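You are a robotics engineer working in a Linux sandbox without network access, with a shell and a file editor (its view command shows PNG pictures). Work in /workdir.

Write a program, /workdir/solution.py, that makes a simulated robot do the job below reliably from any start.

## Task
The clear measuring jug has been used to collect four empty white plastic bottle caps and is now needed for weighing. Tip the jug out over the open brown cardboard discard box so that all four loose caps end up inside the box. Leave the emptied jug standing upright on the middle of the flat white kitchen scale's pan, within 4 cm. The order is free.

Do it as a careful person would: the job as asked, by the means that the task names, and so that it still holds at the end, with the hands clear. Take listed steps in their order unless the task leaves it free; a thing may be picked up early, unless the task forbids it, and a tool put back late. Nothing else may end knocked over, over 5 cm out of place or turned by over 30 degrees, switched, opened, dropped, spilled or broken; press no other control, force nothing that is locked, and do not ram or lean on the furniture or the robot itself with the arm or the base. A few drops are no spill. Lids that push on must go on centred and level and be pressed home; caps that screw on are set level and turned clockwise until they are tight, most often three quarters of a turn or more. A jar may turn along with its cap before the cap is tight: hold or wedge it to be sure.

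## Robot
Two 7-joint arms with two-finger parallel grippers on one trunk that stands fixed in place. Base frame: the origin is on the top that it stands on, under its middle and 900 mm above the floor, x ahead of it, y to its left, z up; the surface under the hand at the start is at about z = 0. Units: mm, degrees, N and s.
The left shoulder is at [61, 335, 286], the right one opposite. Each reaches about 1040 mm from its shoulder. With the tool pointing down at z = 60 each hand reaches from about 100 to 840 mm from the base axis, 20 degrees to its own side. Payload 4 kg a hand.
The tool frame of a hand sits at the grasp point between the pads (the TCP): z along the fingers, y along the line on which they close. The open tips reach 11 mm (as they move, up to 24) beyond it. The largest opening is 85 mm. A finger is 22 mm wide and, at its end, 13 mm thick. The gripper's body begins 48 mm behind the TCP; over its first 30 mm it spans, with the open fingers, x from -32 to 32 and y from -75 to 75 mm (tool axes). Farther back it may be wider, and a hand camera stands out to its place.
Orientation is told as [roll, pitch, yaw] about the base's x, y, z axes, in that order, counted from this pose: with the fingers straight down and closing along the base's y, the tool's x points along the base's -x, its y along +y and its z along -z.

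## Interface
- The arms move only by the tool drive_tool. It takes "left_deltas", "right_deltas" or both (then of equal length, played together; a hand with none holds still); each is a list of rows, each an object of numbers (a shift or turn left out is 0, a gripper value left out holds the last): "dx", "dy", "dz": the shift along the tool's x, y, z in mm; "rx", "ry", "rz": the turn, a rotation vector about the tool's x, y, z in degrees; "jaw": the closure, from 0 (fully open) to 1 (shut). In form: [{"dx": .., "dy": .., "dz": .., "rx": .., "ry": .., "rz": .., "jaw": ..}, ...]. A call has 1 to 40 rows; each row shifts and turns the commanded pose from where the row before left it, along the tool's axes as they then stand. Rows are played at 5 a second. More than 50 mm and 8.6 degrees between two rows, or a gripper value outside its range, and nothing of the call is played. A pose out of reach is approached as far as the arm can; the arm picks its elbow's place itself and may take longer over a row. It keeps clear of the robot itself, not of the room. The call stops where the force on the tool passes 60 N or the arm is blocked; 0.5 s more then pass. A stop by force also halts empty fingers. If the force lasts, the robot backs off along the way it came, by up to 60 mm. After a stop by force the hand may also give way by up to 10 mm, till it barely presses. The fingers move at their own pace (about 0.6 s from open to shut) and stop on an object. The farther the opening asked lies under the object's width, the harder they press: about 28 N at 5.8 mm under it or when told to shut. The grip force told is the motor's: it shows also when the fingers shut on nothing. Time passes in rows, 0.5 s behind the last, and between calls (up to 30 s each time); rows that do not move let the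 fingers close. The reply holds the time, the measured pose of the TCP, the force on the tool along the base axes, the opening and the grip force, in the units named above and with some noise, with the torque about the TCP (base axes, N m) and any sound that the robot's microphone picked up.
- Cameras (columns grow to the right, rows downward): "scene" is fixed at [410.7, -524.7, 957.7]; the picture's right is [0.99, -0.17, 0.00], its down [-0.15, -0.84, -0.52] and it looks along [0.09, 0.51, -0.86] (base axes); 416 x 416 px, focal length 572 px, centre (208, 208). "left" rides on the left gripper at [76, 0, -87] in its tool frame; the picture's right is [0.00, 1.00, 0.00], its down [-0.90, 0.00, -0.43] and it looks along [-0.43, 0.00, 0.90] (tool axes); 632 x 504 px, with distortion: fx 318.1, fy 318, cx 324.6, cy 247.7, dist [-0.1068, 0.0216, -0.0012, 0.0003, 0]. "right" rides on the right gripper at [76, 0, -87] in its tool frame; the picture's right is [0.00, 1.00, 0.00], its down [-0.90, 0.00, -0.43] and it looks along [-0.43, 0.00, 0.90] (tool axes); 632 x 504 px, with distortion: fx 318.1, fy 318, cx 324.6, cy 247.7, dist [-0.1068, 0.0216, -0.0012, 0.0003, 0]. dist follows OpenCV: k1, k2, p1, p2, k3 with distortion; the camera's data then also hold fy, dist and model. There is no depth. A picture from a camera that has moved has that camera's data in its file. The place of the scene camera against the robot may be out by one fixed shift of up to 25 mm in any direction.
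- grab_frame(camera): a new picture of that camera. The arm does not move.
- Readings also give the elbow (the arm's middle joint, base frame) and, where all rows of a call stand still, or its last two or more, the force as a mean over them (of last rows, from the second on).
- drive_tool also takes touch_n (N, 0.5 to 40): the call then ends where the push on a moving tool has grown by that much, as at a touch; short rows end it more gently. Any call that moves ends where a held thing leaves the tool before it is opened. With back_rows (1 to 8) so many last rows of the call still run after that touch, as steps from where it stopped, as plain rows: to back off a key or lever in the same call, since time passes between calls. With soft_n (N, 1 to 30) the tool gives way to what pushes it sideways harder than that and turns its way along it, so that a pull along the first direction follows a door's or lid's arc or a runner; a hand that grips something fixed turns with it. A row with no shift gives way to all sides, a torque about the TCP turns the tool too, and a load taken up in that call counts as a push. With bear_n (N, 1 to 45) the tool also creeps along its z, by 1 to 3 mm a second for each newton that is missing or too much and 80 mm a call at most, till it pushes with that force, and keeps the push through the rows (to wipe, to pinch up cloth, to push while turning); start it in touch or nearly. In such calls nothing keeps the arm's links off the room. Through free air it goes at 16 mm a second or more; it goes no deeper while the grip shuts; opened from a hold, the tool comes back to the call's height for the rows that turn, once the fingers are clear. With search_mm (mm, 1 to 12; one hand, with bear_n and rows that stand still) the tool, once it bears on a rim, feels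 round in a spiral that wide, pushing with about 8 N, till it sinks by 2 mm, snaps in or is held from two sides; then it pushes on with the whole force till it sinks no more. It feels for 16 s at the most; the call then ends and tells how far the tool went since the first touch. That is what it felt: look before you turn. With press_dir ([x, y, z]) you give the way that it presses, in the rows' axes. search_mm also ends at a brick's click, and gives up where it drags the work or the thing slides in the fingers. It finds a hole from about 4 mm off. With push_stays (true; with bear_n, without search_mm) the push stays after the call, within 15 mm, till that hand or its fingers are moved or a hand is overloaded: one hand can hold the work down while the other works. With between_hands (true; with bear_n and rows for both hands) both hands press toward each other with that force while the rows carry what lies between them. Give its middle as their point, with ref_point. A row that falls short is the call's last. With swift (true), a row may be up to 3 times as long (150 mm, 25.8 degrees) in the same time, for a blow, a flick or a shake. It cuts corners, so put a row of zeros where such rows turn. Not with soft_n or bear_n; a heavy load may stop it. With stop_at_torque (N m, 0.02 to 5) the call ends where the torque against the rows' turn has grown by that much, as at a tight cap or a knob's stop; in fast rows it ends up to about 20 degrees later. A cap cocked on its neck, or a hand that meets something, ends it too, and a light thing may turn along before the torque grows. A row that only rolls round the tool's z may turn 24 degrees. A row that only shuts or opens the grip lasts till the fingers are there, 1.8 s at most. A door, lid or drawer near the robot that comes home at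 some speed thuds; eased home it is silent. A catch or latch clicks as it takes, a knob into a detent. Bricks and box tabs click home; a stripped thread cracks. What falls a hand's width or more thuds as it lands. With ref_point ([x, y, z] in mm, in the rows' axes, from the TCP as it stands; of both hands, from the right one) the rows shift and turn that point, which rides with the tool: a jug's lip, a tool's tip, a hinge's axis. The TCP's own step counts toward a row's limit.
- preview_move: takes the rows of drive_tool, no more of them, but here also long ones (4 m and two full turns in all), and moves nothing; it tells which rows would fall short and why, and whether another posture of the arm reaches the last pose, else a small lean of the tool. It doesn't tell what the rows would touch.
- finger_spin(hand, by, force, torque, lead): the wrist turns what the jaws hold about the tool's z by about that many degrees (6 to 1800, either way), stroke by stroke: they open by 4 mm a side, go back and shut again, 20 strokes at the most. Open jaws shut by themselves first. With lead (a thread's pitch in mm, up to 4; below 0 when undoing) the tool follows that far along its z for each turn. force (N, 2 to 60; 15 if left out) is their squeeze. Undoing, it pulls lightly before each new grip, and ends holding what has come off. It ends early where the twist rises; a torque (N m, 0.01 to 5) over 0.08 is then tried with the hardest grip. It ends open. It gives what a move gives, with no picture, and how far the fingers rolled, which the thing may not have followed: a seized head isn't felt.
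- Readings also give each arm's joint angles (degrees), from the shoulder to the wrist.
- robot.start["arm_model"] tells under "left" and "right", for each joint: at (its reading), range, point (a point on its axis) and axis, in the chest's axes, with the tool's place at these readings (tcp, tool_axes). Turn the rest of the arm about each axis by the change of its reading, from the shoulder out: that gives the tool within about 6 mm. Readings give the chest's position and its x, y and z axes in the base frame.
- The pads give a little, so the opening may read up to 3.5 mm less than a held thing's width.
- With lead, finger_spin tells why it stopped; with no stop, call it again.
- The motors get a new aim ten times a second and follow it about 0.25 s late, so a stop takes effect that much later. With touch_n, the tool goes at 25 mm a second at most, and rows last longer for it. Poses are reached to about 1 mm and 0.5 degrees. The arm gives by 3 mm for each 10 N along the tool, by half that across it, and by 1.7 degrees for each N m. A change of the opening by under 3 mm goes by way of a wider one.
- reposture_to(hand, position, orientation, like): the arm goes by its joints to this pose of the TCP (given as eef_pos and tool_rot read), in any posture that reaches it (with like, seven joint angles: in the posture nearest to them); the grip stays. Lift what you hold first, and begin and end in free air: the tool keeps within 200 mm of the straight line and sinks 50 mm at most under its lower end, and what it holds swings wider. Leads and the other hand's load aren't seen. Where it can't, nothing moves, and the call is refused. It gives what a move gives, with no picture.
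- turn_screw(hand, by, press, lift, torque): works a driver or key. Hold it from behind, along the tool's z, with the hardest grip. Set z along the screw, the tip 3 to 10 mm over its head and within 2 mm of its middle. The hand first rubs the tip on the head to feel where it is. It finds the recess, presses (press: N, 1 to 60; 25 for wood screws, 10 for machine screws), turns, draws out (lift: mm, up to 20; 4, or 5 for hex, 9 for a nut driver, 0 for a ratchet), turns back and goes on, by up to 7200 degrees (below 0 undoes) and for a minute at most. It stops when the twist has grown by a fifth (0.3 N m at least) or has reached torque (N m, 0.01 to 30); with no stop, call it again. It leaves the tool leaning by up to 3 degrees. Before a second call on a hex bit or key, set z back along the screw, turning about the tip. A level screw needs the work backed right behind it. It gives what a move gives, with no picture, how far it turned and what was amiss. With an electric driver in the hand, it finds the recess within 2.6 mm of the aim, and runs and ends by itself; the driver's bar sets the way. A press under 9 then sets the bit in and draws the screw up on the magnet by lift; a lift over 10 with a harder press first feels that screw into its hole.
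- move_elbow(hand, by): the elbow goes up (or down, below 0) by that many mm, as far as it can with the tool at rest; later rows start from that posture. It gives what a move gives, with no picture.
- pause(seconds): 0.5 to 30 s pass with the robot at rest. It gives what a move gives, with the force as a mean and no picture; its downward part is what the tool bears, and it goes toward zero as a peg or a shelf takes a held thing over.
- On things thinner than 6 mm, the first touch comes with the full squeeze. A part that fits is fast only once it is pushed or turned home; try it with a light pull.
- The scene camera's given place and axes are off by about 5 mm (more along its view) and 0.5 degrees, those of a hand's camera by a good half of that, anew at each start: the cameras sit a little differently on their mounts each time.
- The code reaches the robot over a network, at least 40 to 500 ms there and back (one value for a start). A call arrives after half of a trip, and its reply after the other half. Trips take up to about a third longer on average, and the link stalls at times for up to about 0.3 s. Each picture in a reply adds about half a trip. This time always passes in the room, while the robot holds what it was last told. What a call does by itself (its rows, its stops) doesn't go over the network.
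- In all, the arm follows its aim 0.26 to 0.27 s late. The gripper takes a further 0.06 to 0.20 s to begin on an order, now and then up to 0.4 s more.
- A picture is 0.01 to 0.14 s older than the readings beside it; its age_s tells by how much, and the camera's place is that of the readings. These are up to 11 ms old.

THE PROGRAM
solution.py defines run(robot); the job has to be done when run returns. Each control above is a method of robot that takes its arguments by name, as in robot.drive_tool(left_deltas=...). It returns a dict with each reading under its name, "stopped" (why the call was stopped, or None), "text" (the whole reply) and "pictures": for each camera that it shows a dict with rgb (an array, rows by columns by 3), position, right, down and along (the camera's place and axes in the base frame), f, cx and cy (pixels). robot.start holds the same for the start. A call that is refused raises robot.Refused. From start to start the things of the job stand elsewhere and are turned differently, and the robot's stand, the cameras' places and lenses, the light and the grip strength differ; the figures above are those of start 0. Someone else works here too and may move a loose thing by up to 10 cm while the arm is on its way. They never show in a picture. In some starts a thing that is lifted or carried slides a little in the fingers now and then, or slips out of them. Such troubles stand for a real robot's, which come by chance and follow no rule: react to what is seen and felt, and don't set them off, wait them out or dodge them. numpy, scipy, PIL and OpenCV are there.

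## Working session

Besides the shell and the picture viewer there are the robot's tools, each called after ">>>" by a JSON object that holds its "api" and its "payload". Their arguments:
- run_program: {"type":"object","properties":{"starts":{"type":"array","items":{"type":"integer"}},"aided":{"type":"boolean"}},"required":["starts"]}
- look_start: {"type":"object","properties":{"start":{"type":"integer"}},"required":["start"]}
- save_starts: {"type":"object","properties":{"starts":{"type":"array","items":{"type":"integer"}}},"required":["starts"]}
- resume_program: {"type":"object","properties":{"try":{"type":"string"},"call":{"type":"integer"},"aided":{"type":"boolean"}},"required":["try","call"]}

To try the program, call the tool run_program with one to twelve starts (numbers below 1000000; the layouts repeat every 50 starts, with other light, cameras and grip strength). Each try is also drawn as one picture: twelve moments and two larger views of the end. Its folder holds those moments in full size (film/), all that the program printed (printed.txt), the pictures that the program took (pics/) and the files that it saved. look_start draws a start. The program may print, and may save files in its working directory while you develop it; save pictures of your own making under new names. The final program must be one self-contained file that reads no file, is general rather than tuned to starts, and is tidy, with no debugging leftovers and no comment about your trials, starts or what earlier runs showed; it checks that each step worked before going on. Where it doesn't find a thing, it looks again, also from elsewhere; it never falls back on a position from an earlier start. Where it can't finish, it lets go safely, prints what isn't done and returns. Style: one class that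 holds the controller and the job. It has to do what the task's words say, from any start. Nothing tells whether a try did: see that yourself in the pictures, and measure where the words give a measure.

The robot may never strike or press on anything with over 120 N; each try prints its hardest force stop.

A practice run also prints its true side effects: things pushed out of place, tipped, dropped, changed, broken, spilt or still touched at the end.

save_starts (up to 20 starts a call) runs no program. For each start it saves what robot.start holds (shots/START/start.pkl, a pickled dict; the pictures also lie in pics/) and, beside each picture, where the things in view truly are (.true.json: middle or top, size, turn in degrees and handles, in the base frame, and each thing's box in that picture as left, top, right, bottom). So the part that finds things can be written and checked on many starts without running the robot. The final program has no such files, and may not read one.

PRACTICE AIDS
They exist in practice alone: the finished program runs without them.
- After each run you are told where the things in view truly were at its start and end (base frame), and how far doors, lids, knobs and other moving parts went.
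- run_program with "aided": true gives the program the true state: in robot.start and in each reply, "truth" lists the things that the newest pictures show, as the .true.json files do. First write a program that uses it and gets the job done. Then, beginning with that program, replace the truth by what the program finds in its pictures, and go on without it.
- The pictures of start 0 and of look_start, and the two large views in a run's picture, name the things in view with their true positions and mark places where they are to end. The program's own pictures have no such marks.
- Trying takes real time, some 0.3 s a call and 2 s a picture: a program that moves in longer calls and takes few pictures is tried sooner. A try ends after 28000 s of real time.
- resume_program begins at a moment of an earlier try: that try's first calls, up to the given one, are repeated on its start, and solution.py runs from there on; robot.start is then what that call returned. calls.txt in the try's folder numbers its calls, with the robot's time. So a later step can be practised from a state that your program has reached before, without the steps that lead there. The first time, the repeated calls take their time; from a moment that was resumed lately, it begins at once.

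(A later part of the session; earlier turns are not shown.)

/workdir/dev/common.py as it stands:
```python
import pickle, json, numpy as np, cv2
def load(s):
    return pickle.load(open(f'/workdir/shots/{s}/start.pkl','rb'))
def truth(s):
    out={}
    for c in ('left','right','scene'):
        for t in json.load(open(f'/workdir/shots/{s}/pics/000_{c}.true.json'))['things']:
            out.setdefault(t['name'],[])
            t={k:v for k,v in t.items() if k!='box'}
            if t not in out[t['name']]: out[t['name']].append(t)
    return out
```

```bash
cd /workdir/dev; python3 -c "
from common import *
for k in range(0,8,2):
    rows=[]
    for s in (k,k+1):
        P=load(s)['pictures']
        sc=cv2.resize(P['scene']['rgb'],(504,504),interpolation=cv2.INTER_CUBIC)
        rows.append(np.hstack([sc,P['right']['rgb'],P['left']['rgb']]))
    cv2.imwrite(f'm{k}.png',np.vstack(rows)[:,:,::-1])
for s in range(40):
    t=truth(s)
    for n in ('kitchen scale','kitchen scale tare button'):
        if n in t: print(s,t[n], t['kitchen scale pan'])
" | head -20
```

```text
1 [{'name': 'kitchen scale', 'centre': [430.0, -205.0, 9.0], 'size': [170.0, 220.0, 18.0], 'yaw': -90.0, 'tilt': 0, 'foot_top_z': [0.0, 18.0]}] [{'name': 'kitchen scale pan', 'top': [448.0, -205.0, 18.0], 'size': [146.0, 140.0], 'yaw': -90.0}]
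2 [{'name': 'kitchen scale', 'centre': [430.0, -205.0, 9.0], 'size': [170.0, 220.0, 18.0], 'yaw': -90.0, 'tilt': 0, 'foot_top_z': [0.0, 18.0]}] [{'name': 'kitchen scale pan', 'top': [448.0, -205.0, 18.0], 'size': [146.0, 140.0], 'yaw': -90.0}]
2 [{'name': 'kitchen scale tare button', 'centre': [344.0, -260.0, 19.0], 'handles': [[344.0, -260.0, 21.0]], 'moves': 'slides', 'axis': [0.0, 0.0, -1.0], 'now': -0.0, 'shut_open': [0.0, 2.0]}] [{'name': 'kitchen scale pan', 'top': [448.0, -205.0, 18.0], 'size': [146.0, 140.0], 'yaw': -90.0}]
3 [{'name': 'kitchen scale', 'centre': [380.0, -155.0, 9.0], 'size': [170.0, 220.0, 18.0], 'yaw': -90.0, 'tilt': 0, 'foot_top_z': [0.0, 18.0]}] [{'name': 'kitchen scale pan', 'top': [398.0, -155.0, 18.0], 'size': [146.0, 140.0], 'yaw': -90.0}]
5 [{'name': 'kitchen scale', 'centre': [430.0, -205.0, 9.0], 'size': [170.0, 220.0, 18.0], 'yaw': -90.0, 'tilt': 0, 'foot_top_z': [0.0, 18.0]}] [{'name': 'kitchen scale pan', 'top': [448.0, -205.0, 18.0], 'size': [146.0, 140.0], 'yaw': -90.0}]
5 [{'name': 'kitchen scale tare button', 'centre': [344.0, -260.0, 19.0], 'handles': [[344.0, -260.0, 21.0]], 'moves': 'slides', 'axis': [0.0, 0.0, -1.0], 'now': -0.0, 'shut_open': [0.0, 2.0]}] [{'name': 'kitchen scale pan', 'top': [448.0, -205.0, 18.0], 'size': [146.0, 140.0], 'yaw': -90.0}]
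6 [{'name': 'kitchen scale', 'centre': [480.0, -205.0, 9.0], 'size': [170.0, 220.0, 18.0], 'yaw': -90.0, 'tilt': 0, 'foot_top_z': [0.0, 18.0]}] [{'name': 'kitchen scale pan', 'top': [498.0, -205.0, 18.0], 'size': [146.0, 140.0], 'yaw': -90.0}]
6 [{'name': 'kitchen scale tare button', 'centre': [394.0, -260.0, 19.0], 'handles': [[394.0, -260.0, 21.0]], 'moves': 'slides', 'axis': [0.0, 0.0, -1.0], 'now': -0.0, 'shut_open': [0.0, 2.0]}] [{'name': 'kitchen scale pan', 'top': [498.0, -205.0, 18.0], 'size': [146.0, 140.0], 'yaw': -90.0}]
7 [{'name': 'kitchen scale', 'centre': [430.0, -205.0, 9.0], 'size': [170.0, 220.0, 18.0], 'yaw': -90.0, 'tilt': 0, 'foot_top_z': [0.0, 18.0]}] [{'name': 'kitchen scale pan', 'top': [448.0, -205.0, 18.0], 'size': [146.0, 140.0], 'yaw': -90.0}]
7 [{'name': 'kitchen scale tare button', 'centre': [344.0, -260.0, 19.0], 'handles': [[344.0, -260.0, 21.0]], 'moves': 'slides', 'axis': [0.0, 0.0, -1.0], 'now': -0.0, 'shut_open': [0.0, 2.0]}] [{'name': 'kitchen scale pan', 'top': [448.0, -205.0, 18.0], 'size': [146.0, 140.0], 'yaw': -90.0}]
8 [{'name': 'kitchen scale', 'centre': [430.0, -205.0, 9.0], 'size': [170.0, 220.0, 18.0], 'yaw': -90.0, 'tilt': 0, 'foot_top_z': [0.0, 18.0]}] [{'name': 'kitchen scale pan', 'top': [448.0, -205.0, 18.0], 'size': [146.0, 140.0], 'yaw': -90.0}]
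8 [{'name': 'kitchen scale tare button', 'centre': [344.0, -260.0, 19.0], 'handles': [[344.0, -260.0, 21.0]], 'moves': 'slides', 'axis': [0.0, 0.0, -1.0], 'now': -0.0, 'shut_open': [0.0, 2.0]}] [{'name': 'kitchen scale pan', 'top': [448.0, -205.0, 18.0], 'size': [146.0, 140.0], 'yaw': -90.0}]
10 [{'name': 'kitchen scale', 'centre': [430.0, -205.0, 9.0], 'size': [170.0, 220.0, 18.0], 'yaw': -90.0, 'tilt': 0, 'foot_top_z': [0.0, 18.0]}] [{'name': 'kitchen scale pan', 'top': [448.0, -205.0, 18.0], 'size': [146.0, 140.0], 'yaw': -90.0}]
10 [{'name': 'kitchen scale tare button', 'centre': [344.0, -260.0, 19.0], 'handles': [[344.0, -260.0, 21.0]], 'moves': 'slides', 'axis': [0.0, 0.0, -1.0], 'now': -0.0, 'shut_open': [0.0, 2.0]}] [{'name': 'kitchen scale pan', 'top': [448.0, -205.0, 18.0], 'size': [146.0, 140.0], 'yaw': -90.0}]
12 [{'name': 'kitchen scale', 'centre': [430.0, -205.0, 9.0], 'size': [170.0, 220.0, 18.0], 'yaw': -90.0, 'tilt': 0, 'foot_top_z': [0.0, 18.0]}] [{'name': 'kitchen scale pan', 'top': [448.0, -205.0, 18.0], 'size': [146.0, 140.0], 'yaw': -90.0}]
12 [{'name': 'kitchen scale tare button', 'centre': [344.0, -260.0, 19.0], 'handles': [[344.0, -260.0, 21.0]], 'moves': 'slides', 'axis': [0.0, 0.0, -1.0], 'now': -0.0, 'shut_open': [0.0, 2.0]}] [{'name': 'kitchen scale pan', 'top': [448.0, -205.0, 18.0], 'size': [146.0, 140.0], 'yaw': -90.0}]
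13 [{'name': 'kitchen scale', 'centre': [380.0, -255.0, 9.0], 'size': [170.0, 220.0, 18.0], 'yaw': -90.0, 'tilt': 0, 'foot_top_z': [0.0, 18.0]}] [{'name': 'kitchen scale pan', 'top': [398.0, -255.0, 18.0], 'size': [146.0, 140.0], 'yaw': -90.0}]
13 [{'name': 'kitchen scale tare button', 'centre': [294.0, -310.0, 19.0], 'handles': [[294.0, -310.0, 21.0]], 'moves': 'slides', 'axis': [0.0, 0.0, -1.0], 'now': -0.0, 'shut_open': [0.0, 2.0]}] [{'name': 'kitchen scale pan', 'top': [398.0, -255.0, 18.0], 'size': [146.0, 140.0], 'yaw': -90.0}]
15 [{'name': 'kitchen scale', 'centre': [430.0, -205.0, 9.0], 'size': [170.0, 220.0, 18.0], 'yaw': -90.0, 'tilt': 0, 'foot_top_z': [0.0, 18.0]}] [{'name': 'kitchen scale pan', 'top': [448.0, -205.0, 18.0], 'size': [146.0, 140.0], 'yaw': -90.0}]
15 [{'name': 'kitchen scale tare button', 'centre': [344.0, -260.0, 19.0], 'handles': [[344.0, -260.0, 21.0]], 'moves': 'slides', 'axis': [0.0, 0.0, -1.0], 'now': -0.0, 'shut_open': [0.0, 2.0]}] [{'name': 'kitchen scale pan', 'top': [448.0, -205.0, 18.0], 'size': [146.0, 140.0], 'yaw': -90.0}]Exception ignored on flushing sys.stdout:
BrokenPipeError: [Errno 32] Broken pipe
```

View /workdir/dev/m0.png

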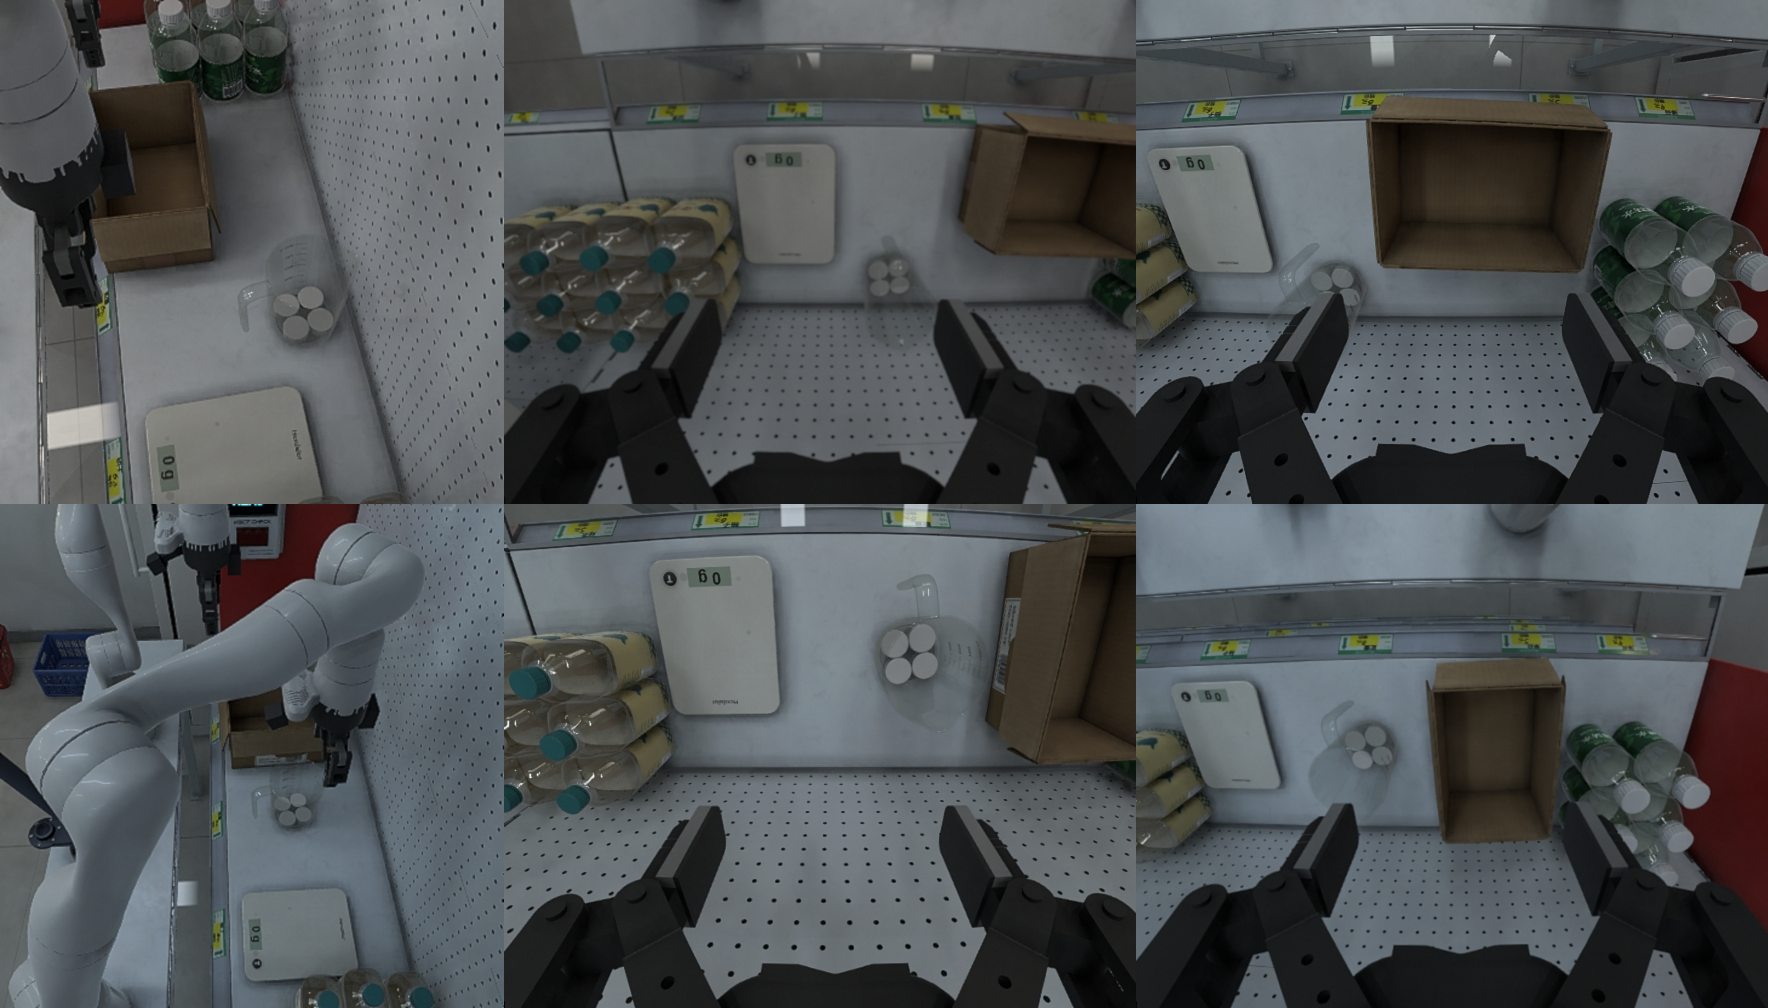

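View /workdir/dev/m2.png

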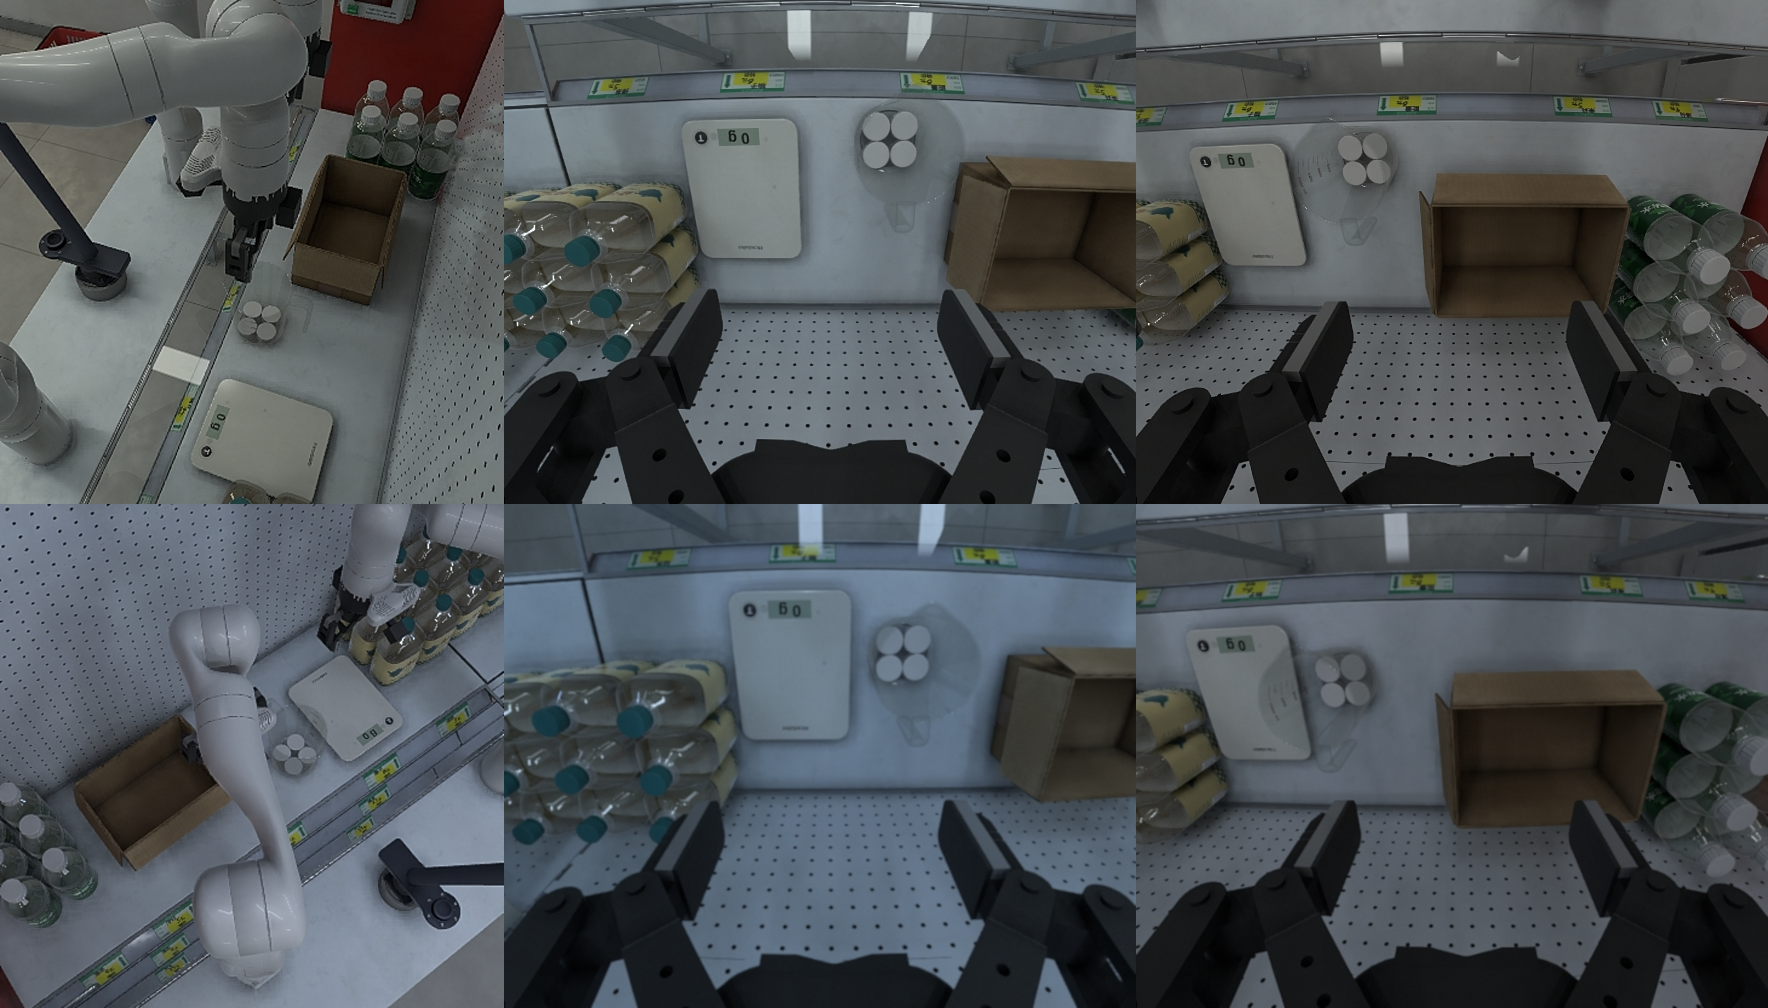

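```bash
cd /workdir/dev; cat >> common.py <<'E'
def project(p, X):
    X=np.asarray(X,float)
    d=X-np.asarray(p['position'])
    x=d@np.asarray(p['right']); y=d@np.asarray(p['down']); z=d@np.asarray(p['along'])
    x=x/z; y=y/z
    if 'dist' in p:
        k1,k2,p1,p2,k3=p['dist']
        r2=x*x+y*y
        k=1+k1*r2+k2*r2*r2+k3*r2**3
        x,y=x*k+2*p1*x*y+p2*(r2+2*x*x), y*k+p1*(r2+2*y*y)+2*p2*x*y
    return np.stack([p['cx']+p['f']*x, p['cy']+p.get('fy',p['f'])*y],-1)
def stretch(im,lo=1,hi=99):
    a,b=np.percentile(im,[lo,hi])
    return np.clip((im.astype(float)-a)/(b-a)*255,0,255).astype(np.uint8)
E
python3 -c "
from common import *
tiles=[]
for s,c in [(0,'scene'),(1,'scene'),(1,'right'),(2,'right'),(2,'left'),(3,'left'),(5,'right'),(5,'left')]:
    p=load(s)['pictures'][c]
    j=truth(s)['measuring jug'][0]
    u,v=project(p,j['centre']).astype(int)
    im=cv2.getRectSubPix(p['rgb'],(170,170),(float(u),float(v)))
    tiles.append(cv2.resize(stretch(im,8,99.5),(480,480),interpolation=cv2.INTER_CUBIC))
cv2.imwrite('z.png',np.vstack([np.hstack(tiles[:4]),np.hstack(tiles[4:])])[:,:,::-1])
"
```

```text
(no output)
```

View /workdir/dev/z.png

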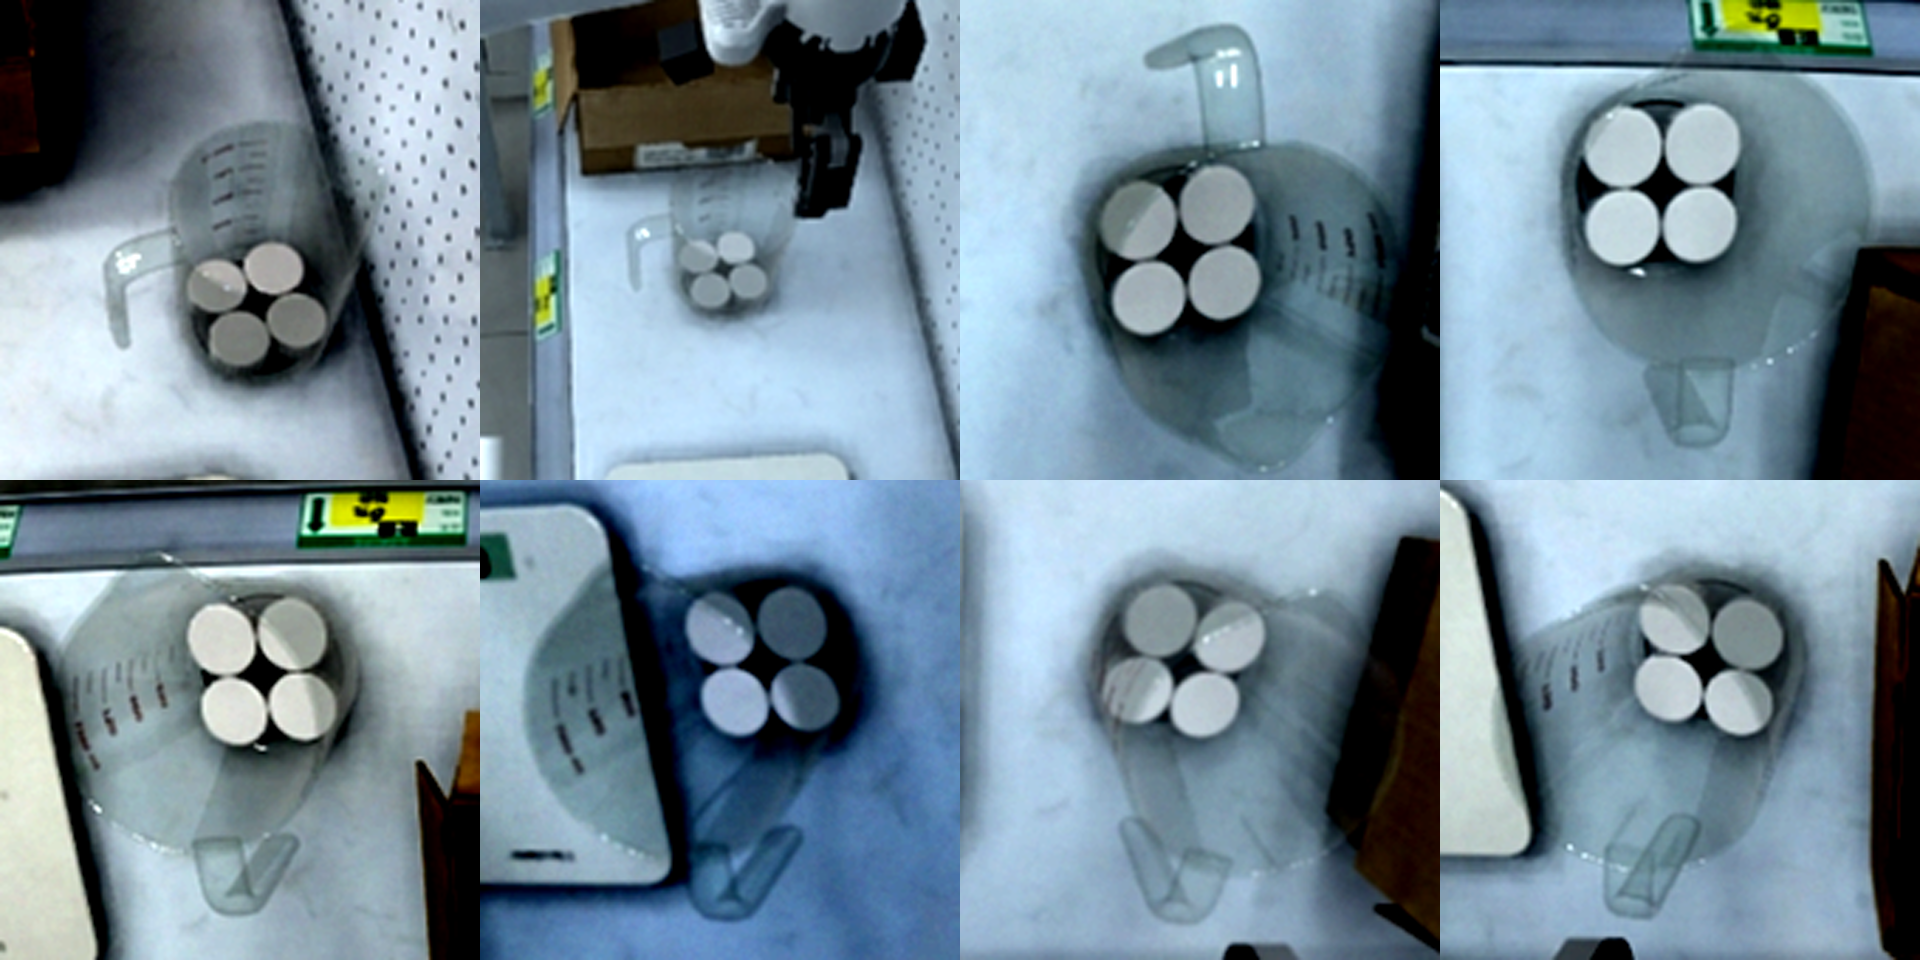

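```bash
cd /workdir/dev; cat >> common.py <<'E'
def ortho(p,z,x0=200,x1=760,y0=-450,y1=600,res=1.0):
    xs=np.arange(x0,x1,res); ys=np.arange(y0,y1,res)
    X,Y=np.meshgrid(xs,ys,indexing='ij')
    uv=project(p,np.stack([X,Y,np.full_like(X,z)],-1)).astype(np.float32)
    return cv2.remap(p['rgb'],uv[...,0],uv[...,1],cv2.INTER_LINEAR)
def jug_axis(s):
    j=truth(s)['measuring jug'][0]
    a=np.radians(j['yaw']); u=np.array([np.cos(a),np.sin(a)])
    return np.array(j['centre'][:2])-14.5*u,u
E
python3 -c "
from common import *
R=[]
for s in range(40):
    t=truth(s); j=t['measuring jug'][0]
    caps=[c for c in t['bottle cap'] if c['centre'][2]<60]
    a=np.radians(j['yaw']); u=np.array([np.cos(a),np.sin(a)]); v=np.array([-u[1],u[0]])
    C=np.array([c['centre'][:2] for c in caps])-j['centre'][:2]
    pan=np.array(t['kitchen scale pan'][0]['top'][:2])
    ax,_=jug_axis(s)
    b=t['delivery carton'][0]; ab=np.radians(b['yaw']); bu=np.array([np.cos(ab),np.sin(ab)]); bv=np.array([-bu[1],bu[0]])
    d=ax-b['centre'][:2]; q=np.maximum(np.abs([d@bu,d@bv])-[144,103.5],0)
    print(s,len(caps),(C@u).mean().round(1),(C@v).mean().round(1),'axis-pan',(ax-pan).round(),'yaw',j['yaw'],'box-pan',(b['centre'][:2]-pan).round(),'gap',(np.linalg.norm(q)-60).round(), 'boxxmax',(b['centre'][0]-pan[0]+abs(bu[0])*144+abs(bv[0])*103.5).round())
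t=truth(32)
print([ (c['centre']) for c in t['bottle cap']], t['kitchen scale pan'])
p=load(32)['pictures']
im=np.vstack([ortho(p['right'],0,250,780),ortho(p['left'],0,250,780)])
for x in range(250,780,50):
    for o in (0,530): cv2.putText(im,str(x),(0,x-250+o),0,0.4,(255,0,0)); cv2.line(im,(30,x-250+o),(60,x-250+o),(255,0,0))
cv2.imwrite('z.png',stretch(im)[:,:,::-1])
"
```

```text
0 4 -13.9 0.2 axis-pan [123. 193.] yaw -171.0 box-pan [-79. 441.] gap 84.0 boxxmax 29.0
1 4 -14.3 -0.0 axis-pan [  2. 278.] yaw -168.0 box-pan [-20. 502.] gap 61.0 boxxmax 128.0
2 4 -14.5 -0.5 axis-pan [-98. 217.] yaw 3.0 box-pan [ 14. 453.] gap 32.0 boxxmax 118.0
3 4 -14.5 -0.2 axis-pan [-42. 161.] yaw 3.0 box-pan [ 34. 454.] gap 86.0 boxxmax 142.0
4 4 -14.5 -0.5 axis-pan [ 24. 225.] yaw -178.0 box-pan [ 14. 453.] gap 24.0 boxxmax 118.0
5 4 -14.3 0.0 axis-pan [-33. 208.] yaw -12.0 box-pan [ -6. 447.] gap 36.0 boxxmax 107.0
6 4 -14.3 -0.0 axis-pan [ 48. 202.] yaw 12.0 box-pan [ 14. 453.] gap 47.0 boxxmax 118.0
7 4 -14.5 0.2 axis-pan [  2. 190.] yaw 180.0 box-pan [-40. 443.] gap 19.0 boxxmax 119.0
8 4 -15.1 0.2 axis-pan [ 63. 174.] yaw 173.0 box-pan [-31. 492.] gap 160.0 boxxmax 120.0
9 4 -14.5 -0.5 axis-pan [-99. 189.] yaw 3.0 box-pan [ 38. 464.] gap 129.0 boxxmax 196.0
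10 4 -15.0 0.0 axis-pan [-62. 165.] yaw 0.0 box-pan [ 39. 417.] gap 41.0 boxxmax 212.0
11 4 -14.3 -0.3 axis-pan [-61. 191.] yaw 154.0 box-pan [-41. 467.] gap 70.0 boxxmax 75.0
12 4 -14.9 -0.5 axis-pan [ 70. 188.] yaw 23.0 box-pan [-18. 447.] gap 50.0 boxxmax 93.0
13 4 -14.3 -0.4 axis-pan [ 61. 198.] yaw 23.0 box-pan [-36. 469.] gap 121.0 boxxmax 126.0
14 4 -15.0 -0.5 axis-pan [-46. 176.] yaw -178.0 box-pan [  0. 425.] gap 46.0 boxxmax 147.0
15 4 -14.9 0.4 axis-pan [ 55. 188.] yaw -6.0 box-pan [ 26. 427.] gap 76.0 boxxmax 191.0
16 4 -14.9 0.4 axis-pan [ 78. 212.] yaw -6.0 box-pan [-17. 446.] gap 89.0 boxxmax 156.0
17 4 -14.8 0.1 axis-pan [-102.  172.] yaw 6.0 box-pan [  3. 458.] gap 122.0 boxxmax 147.0
18 4 -14.5 0.2 axis-pan [  2. 190.] yaw 180.0 box-pan [ -5. 440.] gap 60.0 boxxmax 171.0
19 4 -15.0 0.3 axis-pan [ 19. 179.] yaw -179.0 box-pan [  4. 430.] gap 37.0 boxxmax 151.0
20 4 -14.5 0.2 axis-pan [  2. 190.] yaw 180.0 box-pan [-24. 405.] gap 38.0 boxxmax 142.0
21 4 -14.3 -0.2 axis-pan [ 48. 204.] yaw -13.0 box-pan [ 35. 461.] gap 83.0 boxxmax 205.0
22 4 -14.5 0.2 axis-pan [  2. 190.] yaw 180.0 box-pan [ -6. 429.] gap 34.0 boxxmax 107.0
23 4 -14.5 -0.0 axis-pan [  2. 190.] yaw 180.0 box-pan [ 36. 446.] gap 38.0 boxxmax 195.0
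24 4 -14.5 0.2 axis-pan [  2. 190.] yaw 180.0 box-pan [-32. 433.] gap 31.0 boxxmax 93.0
25 4 -14.5 -0.0 axis-pan [  2. 190.] yaw 180.0 box-pan [ -5. 443.] gap 63.0 boxxmax 169.0
26 4 -15.0 -0.5 axis-pan [ 51. 187.] yaw -178.0 box-pan [-11. 429.] gap 86.0 boxxmax 160.0
27 4 -14.8 0.6 axis-pan [ 79. 207.] yaw -159.0 box-pan [ 14. 453.] gap 42.0 boxxmax 118.0
28 4 -14.6 -0.2 axis-pan [ 20. 174.] yaw 15.0 box-pan [ 65. 448.] gap 70.0 boxxmax 171.0
29 4 -13.8 -0.1 axis-pan [126. 214.] yaw 167.0 box-pan [ 14. 453.] gap 36.0 boxxmax 118.0
30 4 -14.8 -0.2 axis-pan [-69. 226.] yaw 3.0 box-pan [-21. 451.] gap 57.0 boxxmax 130.0
31 4 -14.6 0.0 axis-pan [ 48. 208.] yaw -164.0 box-pan [ 41. 461.] gap 46.0 boxxmax 168.0
32 4 -15.0 0.3 axis-pan [ 97. 182.] yaw 1.0 box-pan [ 10. 412.] gap 33.0 boxxmax 126.0
33 4 -14.1 -0.2 axis-pan [-66. 199.] yaw 171.0 box-pan [  8. 422.] gap 67.0 boxxmax 164.0
34 4 -14.3 0.3 axis-pan [  8. 201.] yaw 169.0 box-pan [ 29. 446.] gap 39.0 boxxmax 142.0
35 4 -15.0 0.3 axis-pan [ 74. 203.] yaw -175.0 box-pan [ 23. 407.] gap 32.0 boxxmax 179.0
36 4 -15.0 0.5 axis-pan [-21. 211.] yaw -2.0 box-pan [-35. 463.] gap 46.0 boxxmax 83.0
37 4 -14.3 -0.2 axis-pan [ 81. 215.] yaw -156.0 box-pan [ 27. 466.] gap 41.0 boxxmax 143.0
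38 4 -14.5 0.2 axis-pan [  2. 190.] yaw 180.0 box-pan [-31. 386.] gap 35.0 boxxmax 123.0
39 4 -14.5 0.2 axis-pan [  2. 190.] yaw 180.0 box-pan [  3. 394.] gap 37.0 boxxmax 164.0
[[575.0, 7.0, 12.0], [574.0, 46.0, 12.0], [614.0, 8.0, 12.0], [613.0, 47.0, 12.0], [494.0, -303.0, 190.0], [565.0, -297.0, 190.0], [492.0, -402.0, 190.0], [638.0, -306.0, 190.0], [565.0, -404.0, 190.0]] [{'name': 'kitchen scale pan', 'top': [498.0, -155.0, 18.0], 'size': [146.0, 140.0], 'yaw': -90.0}]
```

View /workdir/dev/z.png

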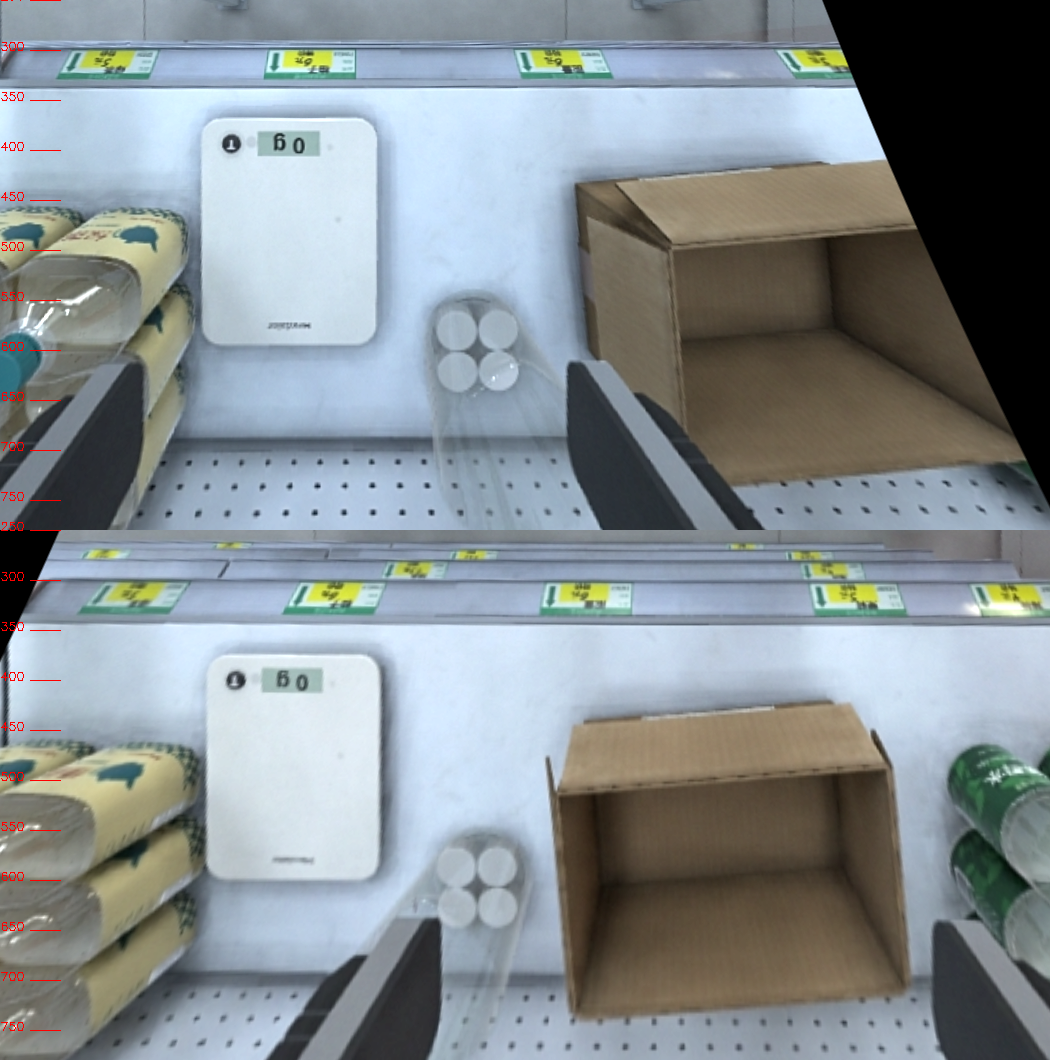

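```bash
cd /workdir/dev; cat > kin.py <<'E'
from common import *
from scipy.spatial.transform import Rotation as Rot
M=load(0)['arm_model']; CH=np.array([0,0,286.])
def fk(hand,q):
    m=M[hand]; R=np.eye(3); t=np.zeros(3); pts=[]; axs=[]
    for a,p,d in zip(m['axis'],m['point'],np.radians(np.array(q)-m['at'])):
        a=np.array(a); a=a/np.linalg.norm(a); p=np.array(p)
        pts.append(R@p+t+CH); axs.append(R@a)
        Q=Rot.from_rotvec(a*d).as_matrix()
        t=t+R@(p-Q@p); R=R@Q
    return R@np.array(m['tcp'])+t+CH, R@np.array(m['tool_axes']).T, np.array(pts), np.array(axs)
def ik(hand,q,p,R,n=60):
    q=np.array(q,float); rg=np.array(M[hand]['range'])
    for _ in range(n):
        p0,R0,pts,axs=fk(hand,q)
        e=np.r_[(p-p0)/300,Rot.from_matrix(R@R0.T).as_rotvec()]
        if np.linalg.norm(e)<1e-4: break
        J=np.vstack([np.cross(axs,p0-pts).T/300,axs.T])
        dq=J.T@np.linalg.solve(J@J.T+1e-3*np.eye(6),e)
        dq*=min(1,0.3/np.abs(dq).max())
        q=np.clip(q+np.degrees(dq),rg[:,0],rg[:,1])
    return q,np.linalg.norm(e)
R0=np.diag([-1.,1,-1])
def rz(a): return Rot.from_euler('z',a,degrees=True).as_matrix()
def ry(a): return Rot.from_euler('y',a,degrees=True).as_matrix()
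def rx(a): return Rot.from_euler('x',a,degrees=True).as_matrix()
if __name__=='__main__':
    np.set_printoptions(precision=0,suppress=True,linewidth=200)
    hand='right'
    for box in [(450,240),(370,170),(520,300)]:
      for az in (55,90):
        q=np.array(M[hand]['at']); p,R,_,_=fk(hand,q)
        # tool yaw so that tool y or -y points along az
        yaw=az-90-180
        tgt=np.array([box[0]-0*np.cos(np.radians(az)),box[1],380])
        for s in np.linspace(0,1,30):
            q,e=ik(hand,q,p+(tgt-p)*s,rz(yaw*s)@R0)
        print('box',box,'az',az,q,round(e,3))
        h=np.array([np.cos(np.radians(az)),np.sin(np.radians(az)),0])
        for t in np.arange(0,136,5):
            R=rz(az)@ry(-t)@rz(-az)@rz(yaw)@R0
            q,e=ik(hand,q,tgt+[0,0,-40*t/135]-h*t/135*40,R)
            if t%15==0 and t>40: _,_,pts,_=fk(hand,q); print('  ',t,q,round(e,3),'elbow',pts[3],'wrist',pts[5])
E
python3 kin.py
```

```text
box (450, 240) az 55 [  42.   44.  136.    2. -149.  102. -103.] 1.045
   45 [  85.   81.  140.   86. -124.  111.  -52.] 0.0 elbow [114.  83. 347.] wrist [317.  50. 585.]
   60 [  89.   89.  139.  104. -133.  104.  -46.] 0.0 elbow [ 84.  90. 292.] wrist [286.   6. 517.]
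   75 [  92.   97.  135.  117. -148.   96.  -43.] 0.0 elbow [ 59.  87. 228.] wrist [266. -23. 438.]
   90 [  95.  108.  128.  125. -168.   83.  -42.] 0.0 elbow [ 42.  68. 149.] wrist [257. -36. 353.]
   105 [  86.  126.  142.  125. -175.   61.  -61.] 0.242 elbow [98.  6. 36.] wrist [259. -35. 303.]
   120 [  69.  126.  165.  134. -175.   23.  -90.] 1.543 elbow [196. -18.  37.] wrist [238. -88. 341.]
   135 [ 102.  126.  100.  105.  -79.  -50. -162.] 0.0 elbow [ 1.  2. 34.] wrist [301.  28. 121.]
box (450, 240) az 90 [  42.   44.  136.    2. -149.  102.  -68.] 1.045
   45 [  75.   69.  117.   74. -126.  117.  -17.] 0.0 elbow [179.  47. 432.] wrist [450.   8. 585.]
   60 [  76.   71.  111.   89. -136.  117.   -8.] 0.0 elbow [170.  55. 416.] wrist [450. -46. 517.]
   75 [  76.   72.   99.  100. -146.  117.    1.] 0.0 elbow [168.  57. 413.] wrist [450. -81. 438.]
   90 [  74.   68.   81.  106. -154.  117.   16.] 0.002 elbow [181.  44. 436.] wrist [450. -96. 353.]
   105 [  63.   62.   51.  106. -152.  117.   39.] 0.004 elbow [236.  -1. 481.] wrist [450. -90. 269.]
   120 [  45.   62.   16.  100. -142.  117.   64.] 0.001 elbow [329. -70. 480.] wrist [450. -64. 190.]
   135 [  33.   72.   -9.   90. -131.  117.   79.] 0.0 elbow [ 399. -117.  415.] wrist [450. -19. 121.]
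box (370, 170) az 55 [ 64.  44.  25.  29. -18. 109. -87.] 0.0
   45 [ 85.   9.  29. 104.  -6.  24. -89.] 0.0 elbow [  72. -262.  701.] wrist [237. -20. 586.]
   60 [ 93.   7.  35. 121.  -0.  -6. -94.] 0.0 elbow [  64. -274.  703.] wrist [206. -64. 517.]
   75 [ 91.  13.  35. 134.   0. -40. -98.] 0.0 elbow [  64. -229.  694.] wrist [186. -93. 438.]
   90 [  87.   29.   33.  142.   -2.  -77. -105.] 0.0 elbow [  77. -121.  651.] wrist [ 177. -106.  353.]
   105 [  83.   49.   29.  143.  -13. -108. -113.] 0.0 elbow [104. -15. 561.] wrist [ 181. -101.  269.]
   120 [  93.   70.   42.  136.  -39. -117. -139.] 0.0 elbow [ 46.  67. 424.] wrist [196. -79. 190.]
   135 [  95.   83.   44.  123.  -60. -117. -147.] 0.0 elbow [ 30.  87. 334.] wrist [222. -42. 121.]
box (370, 170) az 90 [ 63.  44.  21.  29. -15. 109. -53.] 0.0
   45 [ 48.  16.   9.  94. -50.  50. -13.] 0.0 elbow [ 140. -249.  691.] wrist [370. -62. 585.]
   60 [ 37.  16.   3. 108. -79.  48.  20.] 0.0 elbow [ 155. -265.  691.] wrist [ 370. -116.  517.]
   75 [  30.   21.    1.  118. -103.   60.   49.] 0.0 elbow [ 196. -257.  678.] wrist [ 370. -151.  438.]
   90 [  26.   32.   -2.  124. -116.   79.   69.] 0.0 elbow [ 264. -235.  641.] wrist [ 370. -166.  353.]
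   105 [  24.   46.   -6.  125. -119.   97.   84.] 0.0 elbow [ 338. -209.  578.] wrist [ 370. -160.  269.]
   120 [  25.   60.  -10.  120. -118.  112.   94.] 0.0 elbow [ 392. -183.  499.] wrist [ 370. -134.  190.]
   135 [  22.   73.  -22.  110. -111.  117.  103.] 0.0 elbow [ 435. -186.  413.] wrist [370. -89. 121.]
box (520, 300) az 55 [  33.   37.  137.    2. -154.   90. -102.] 1.685
   45 [  73.   83.  146.   66. -140.  104.  -66.] 0.0 elbow [199.  64. 337.] wrist [387. 110. 586.]
   60 [  77.   92.  145.   86. -147.   98.  -60.] 0.0 elbow [169.  76. 265.] wrist [356.  66. 517.]
   75 [  81.  102.  142.  100. -158.   88.  -56.] 0.0 elbow [143.  72. 192.] wrist [336.  37. 438.]
   90 [  83.  113.  138.  108. -173.   72.  -54.] 0.0 elbow [124.  50. 115.] wrist [327.  24. 353.]
   105 [  59.  126.  175.  108. -175.   48.  -88.] 0.435 elbow [251. -48.  38.] wrist [327.  17. 336.]
   120 [  57.  126.  175.  107. -175.   20.  -92.] 0.931 elbow [259. -53.  38.] wrist [340.  14. 334.]
   135 [  59.  126.  174.   96. -165.  -10. -103.] 1.069 elbow [248. -46.  38.] wrist [359.  67. 310.]
box (520, 300) az 90 [  33.   37.  137.    2. -154.   90.  -67.] 1.685
   45 [  58.   77.  136.   47. -161.  110.  -40.] 0.0 elbow [290.  10. 379.] wrist [520.  68. 585.]
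   60 [  62.   84.  130.   67. -169.  111.  -33.] 0.0 elbow [271.  32. 325.] wrist [520.  14. 517.]
   75 [  66.   87.  117.   80. -175.  109.  -24.] 0.0 elbow [246.  47. 299.] wrist [520. -21. 438.]
   90 [  69.   83.   95.   86. -175.  107.   -5.] 0.0 elbow [220.  57. 331.] wrist [520. -36. 353.]
   105 [  66.   77.   70.   86. -175.  108.   15.] 0.0 elbow [233.  43. 375.] wrist [520. -30. 269.]
   120 [  59.   76.   47.   80. -175.  112.   32.] 0.0 elbow [275.  18. 385.] wrist [520.  -4. 189.]
   135 [  53.   80.   29.   68. -175.  116.   43.] 0.0 elbow [315.  -2. 355.] wrist [520.  41. 121.]
```

```bash
cd /workdir; cat > dev/base.py <<'E'
import numpy as np, cv2, pickle
from scipy.spatial.transform import Rotation as Rot
np.set_printoptions(precision=1,suppress=True,linewidth=200)
DOWN=np.diag([-1.,1,-1])
def rot(ax,a): return Rot.from_euler(ax,a,degrees=True).as_matrix()
def unit(a): return np.array([np.cos(np.radians(a)),np.sin(np.radians(a)),0.])
class Base:
    def __init__(s,robot):
        s.robot=robot; s.state=robot.start; s.log=[]; s.truth={}
        s.note(robot.start,'start')
    def note(s,r,tag):
        s.state=r
        for t in (r.get('truth') or []): 
            if t['name']!='bottle cap': s.truth[t['name']]=t
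        s.log.append((tag,r))
        return r
    def pose(s,h):
        return np.array(s.state[h+'_eef_pos']),rot('xyz',s.state[h+'_tool_rot'])@DOWN
    def show(s,tag,h='right'):
        r=s.state
        print(tag,'t',r['time_s'],r[h+'_eef_pos'],r[h+'_tool_rot'],'F',r[h+'_contact_force'],'T',r[h+'_torque'],'w',r[h+'_width'],r[h+'_grasp_force'],'q',np.round(r[h+'_joint angles']).astype(int).tolist(),'stop',r['stopped'],'pics',list(r.get('pictures') or {}))
        ex=[l for l in r['text'].split('\n') if not l.startswith(('left_','right_','chest','time_s'))]
        if ex: print('    ',ex)
    def rows(s,h,poses,jaw=None):
        p,R=s.pose(h); out=[]
        for p1,R1 in poses:
            d=R.T@(p1-p); w=Rot.from_matrix(R.T@R1).as_rotvec(degrees=True)
            row=dict(zip(('dx','dy','dz','rx','ry','rz'),map(float,np.r_[d,w])))
            if jaw is not None: row['jaw']=jaw
            out.append(row); p,R=p1,R1
        return out
    def follow(s,h,f,step=35,turn=7,jaw=None,tag='',**kw):
        S=np.linspace(0,1,101); P=[f(x) for x in S]
        c=[max(np.linalg.norm(b[0]-a[0])/step,np.degrees(Rot.from_matrix(a[1].T@b[1]).magnitude())/turn,1e-6) for a,b in zip(P,P[1:])]
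        c=np.r_[0,np.cumsum(c)]; n=max(1,int(np.ceil(c[-1])))
        poses=[f(x) for x in np.interp(np.linspace(0,c[-1],n+1)[1:],c,S)]
        rows=s.rows(h,poses,jaw)
        for i in range(0,n,40):
            s.note(s.robot.drive_tool(**{h+'_deltas':rows[i:i+40]},**kw),tag)
            if s.state['stopped']: break
        p,R=s.pose(h)
        s.show(tag,h); print('     err',p-poses[-1][0],round(np.degrees(Rot.from_matrix(R.T@poses[-1][1]).magnitude()),1))
    def move(s,h,p1,R1=None,**kw):
        p,R=s.pose(h); R1=R if R1 is None else R1; p1=np.array(p1,float)
        w=Rot.from_matrix(R1@R.T).as_rotvec()
        s.follow(h,lambda x:(p+(p1-p)*x,Rot.from_rotvec(w*x).as_matrix()@R),**kw)
    def jaw(s,h,j,n=1):
        s.note(s.robot.drive_tool(**{h+'_deltas':[{'jaw':j}]*n}),'jaw'); s.show('jaw',h)
    def grab(s,c,tag=''):
        r=s.robot.grab_frame(camera=c); s.log.append((tag,r))
        for t in (r.get('truth') or []):
            if t['name']!='bottle cap': s.truth[t['name']]=t
        return r
    def aim(s,cam,target,up):
        """tool pose that puts the camera at cam looking at target, image up toward up"""
        a=np.array(target,float)-cam; a/=np.linalg.norm(a)
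        d=-np.array(up,float); d-=a*(d@a); d/=np.linalg.norm(d)
        C=np.stack([np.cross(d,a),d,a],1)
        T=np.array([[0,1,0],[-.9023,0,-.4311],[-.4311,0,.9023]]).T
        R=C@T.T
        return np.array(cam)-R@[76,0,-87],R
    def save(s): pickle.dump(s.log,open('log.pkl','wb'))
E
cat > dev/e1.py <<'E'
def run(robot):
    b=Base(robot)
    try: job(b)
    finally: b.save()
def job(b):
    robot=b.robot
    j=b.truth['measuring jug']; ax=np.array(j['centre'])-14.5*unit(j['yaw']); ax[2]=0
    box=np.array(b.truth['delivery carton']['centre']); pan=np.array(b.truth['kitchen scale pan']['top'])
    p,R=b.aim(np.array([300,480,520.]),[450,100,200],[-1,0,0.3])
    b.move('left',p,R,tag='park')
    b.move('right',ax+[0,0,260],DOWN,tag='above')
    r=b.grab('right'); print(r.keys(), r['text'])
    j=b.truth['measuring jug']; ax=np.array(j['centre'])-14.5*unit(j['yaw']); ax[2]=0
    print(ax)
    g=ax+[0,-57,0]
    b.move('right',g+[0,0,190],DOWN,jaw=0.35,tag='pre')
    b.move('right',g+[0,0,130],DOWN,step=15,tag='down')
    b.note(robot.pause(seconds=2),'pause'); b.show('tare')
    b.jaw('right',1.0)
    b.move('right',g+[0,0,160],DOWN,step=10,tag='lift')
    b.note(robot.pause(seconds=2),'pause'); b.show('weigh')
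    b.grab('left')
    mid=np.array([400,-30,330.])
    b.move('right',mid+[0,-57,0],DOWN,tag='up')
    az=70
    b.follow('right',lambda x:(mid+57*unit(-90+x*(az-270)),rot('z',x*(az-270))@DOWN),tag='yaw')
    b.grab('left')
    Ry=rot('z',az-270)@DOWN
    h=unit(az)
    def at(t,lip):
        Q=rot('z',az)@rot('y',-t)@rot('z',-az)
        return lip+Q@(117*h+[0,0,-15]),Q@Ry
    lip0=mid-60*h+[0,0,15]; lip1=np.array([box[0],box[1],250.])
    b.follow('right',lambda x:at(60*x,lip0+(lip1-lip0)*x+[0,0,40*x]),tag='go')
    b.grab('left')
    t0=60
    for t in (80,90,100,110,120,130):
        za=lambda t: np.array([0,0,np.interp(t,[60,90],[40,0])])
        b.follow('right',lambda x:at(t0+(t-t0)*x,lip1+za(t0+(t-t0)*x)),turn=4,tag='tilt%d'%t); t0=t
        b.grab('left')
    b.follow('right',lambda x:at(130-70*x,lip1+za(130-70*x)),tag='back')
    lip2=pan+[0,0,330]-60*h
    b.follow('right',lambda x:at(60-60*x,lip1+[0,0,40]+(lip2-lip1-[0,0,40])*x),tag='toscale')
    R=rot('z',180)@DOWN
    b.move('right',pan+[0,57,150],R,tag='over')
    b.move('right',pan+[0,57,115],R,step=5,touch_n=3,tag='set')
    b.jaw('right',0.35)
    b.move('right',pan+[0,57,260],R,tag='away')
E
cat dev/base.py dev/e1.py > solution.py
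```

```text
(no output)
```

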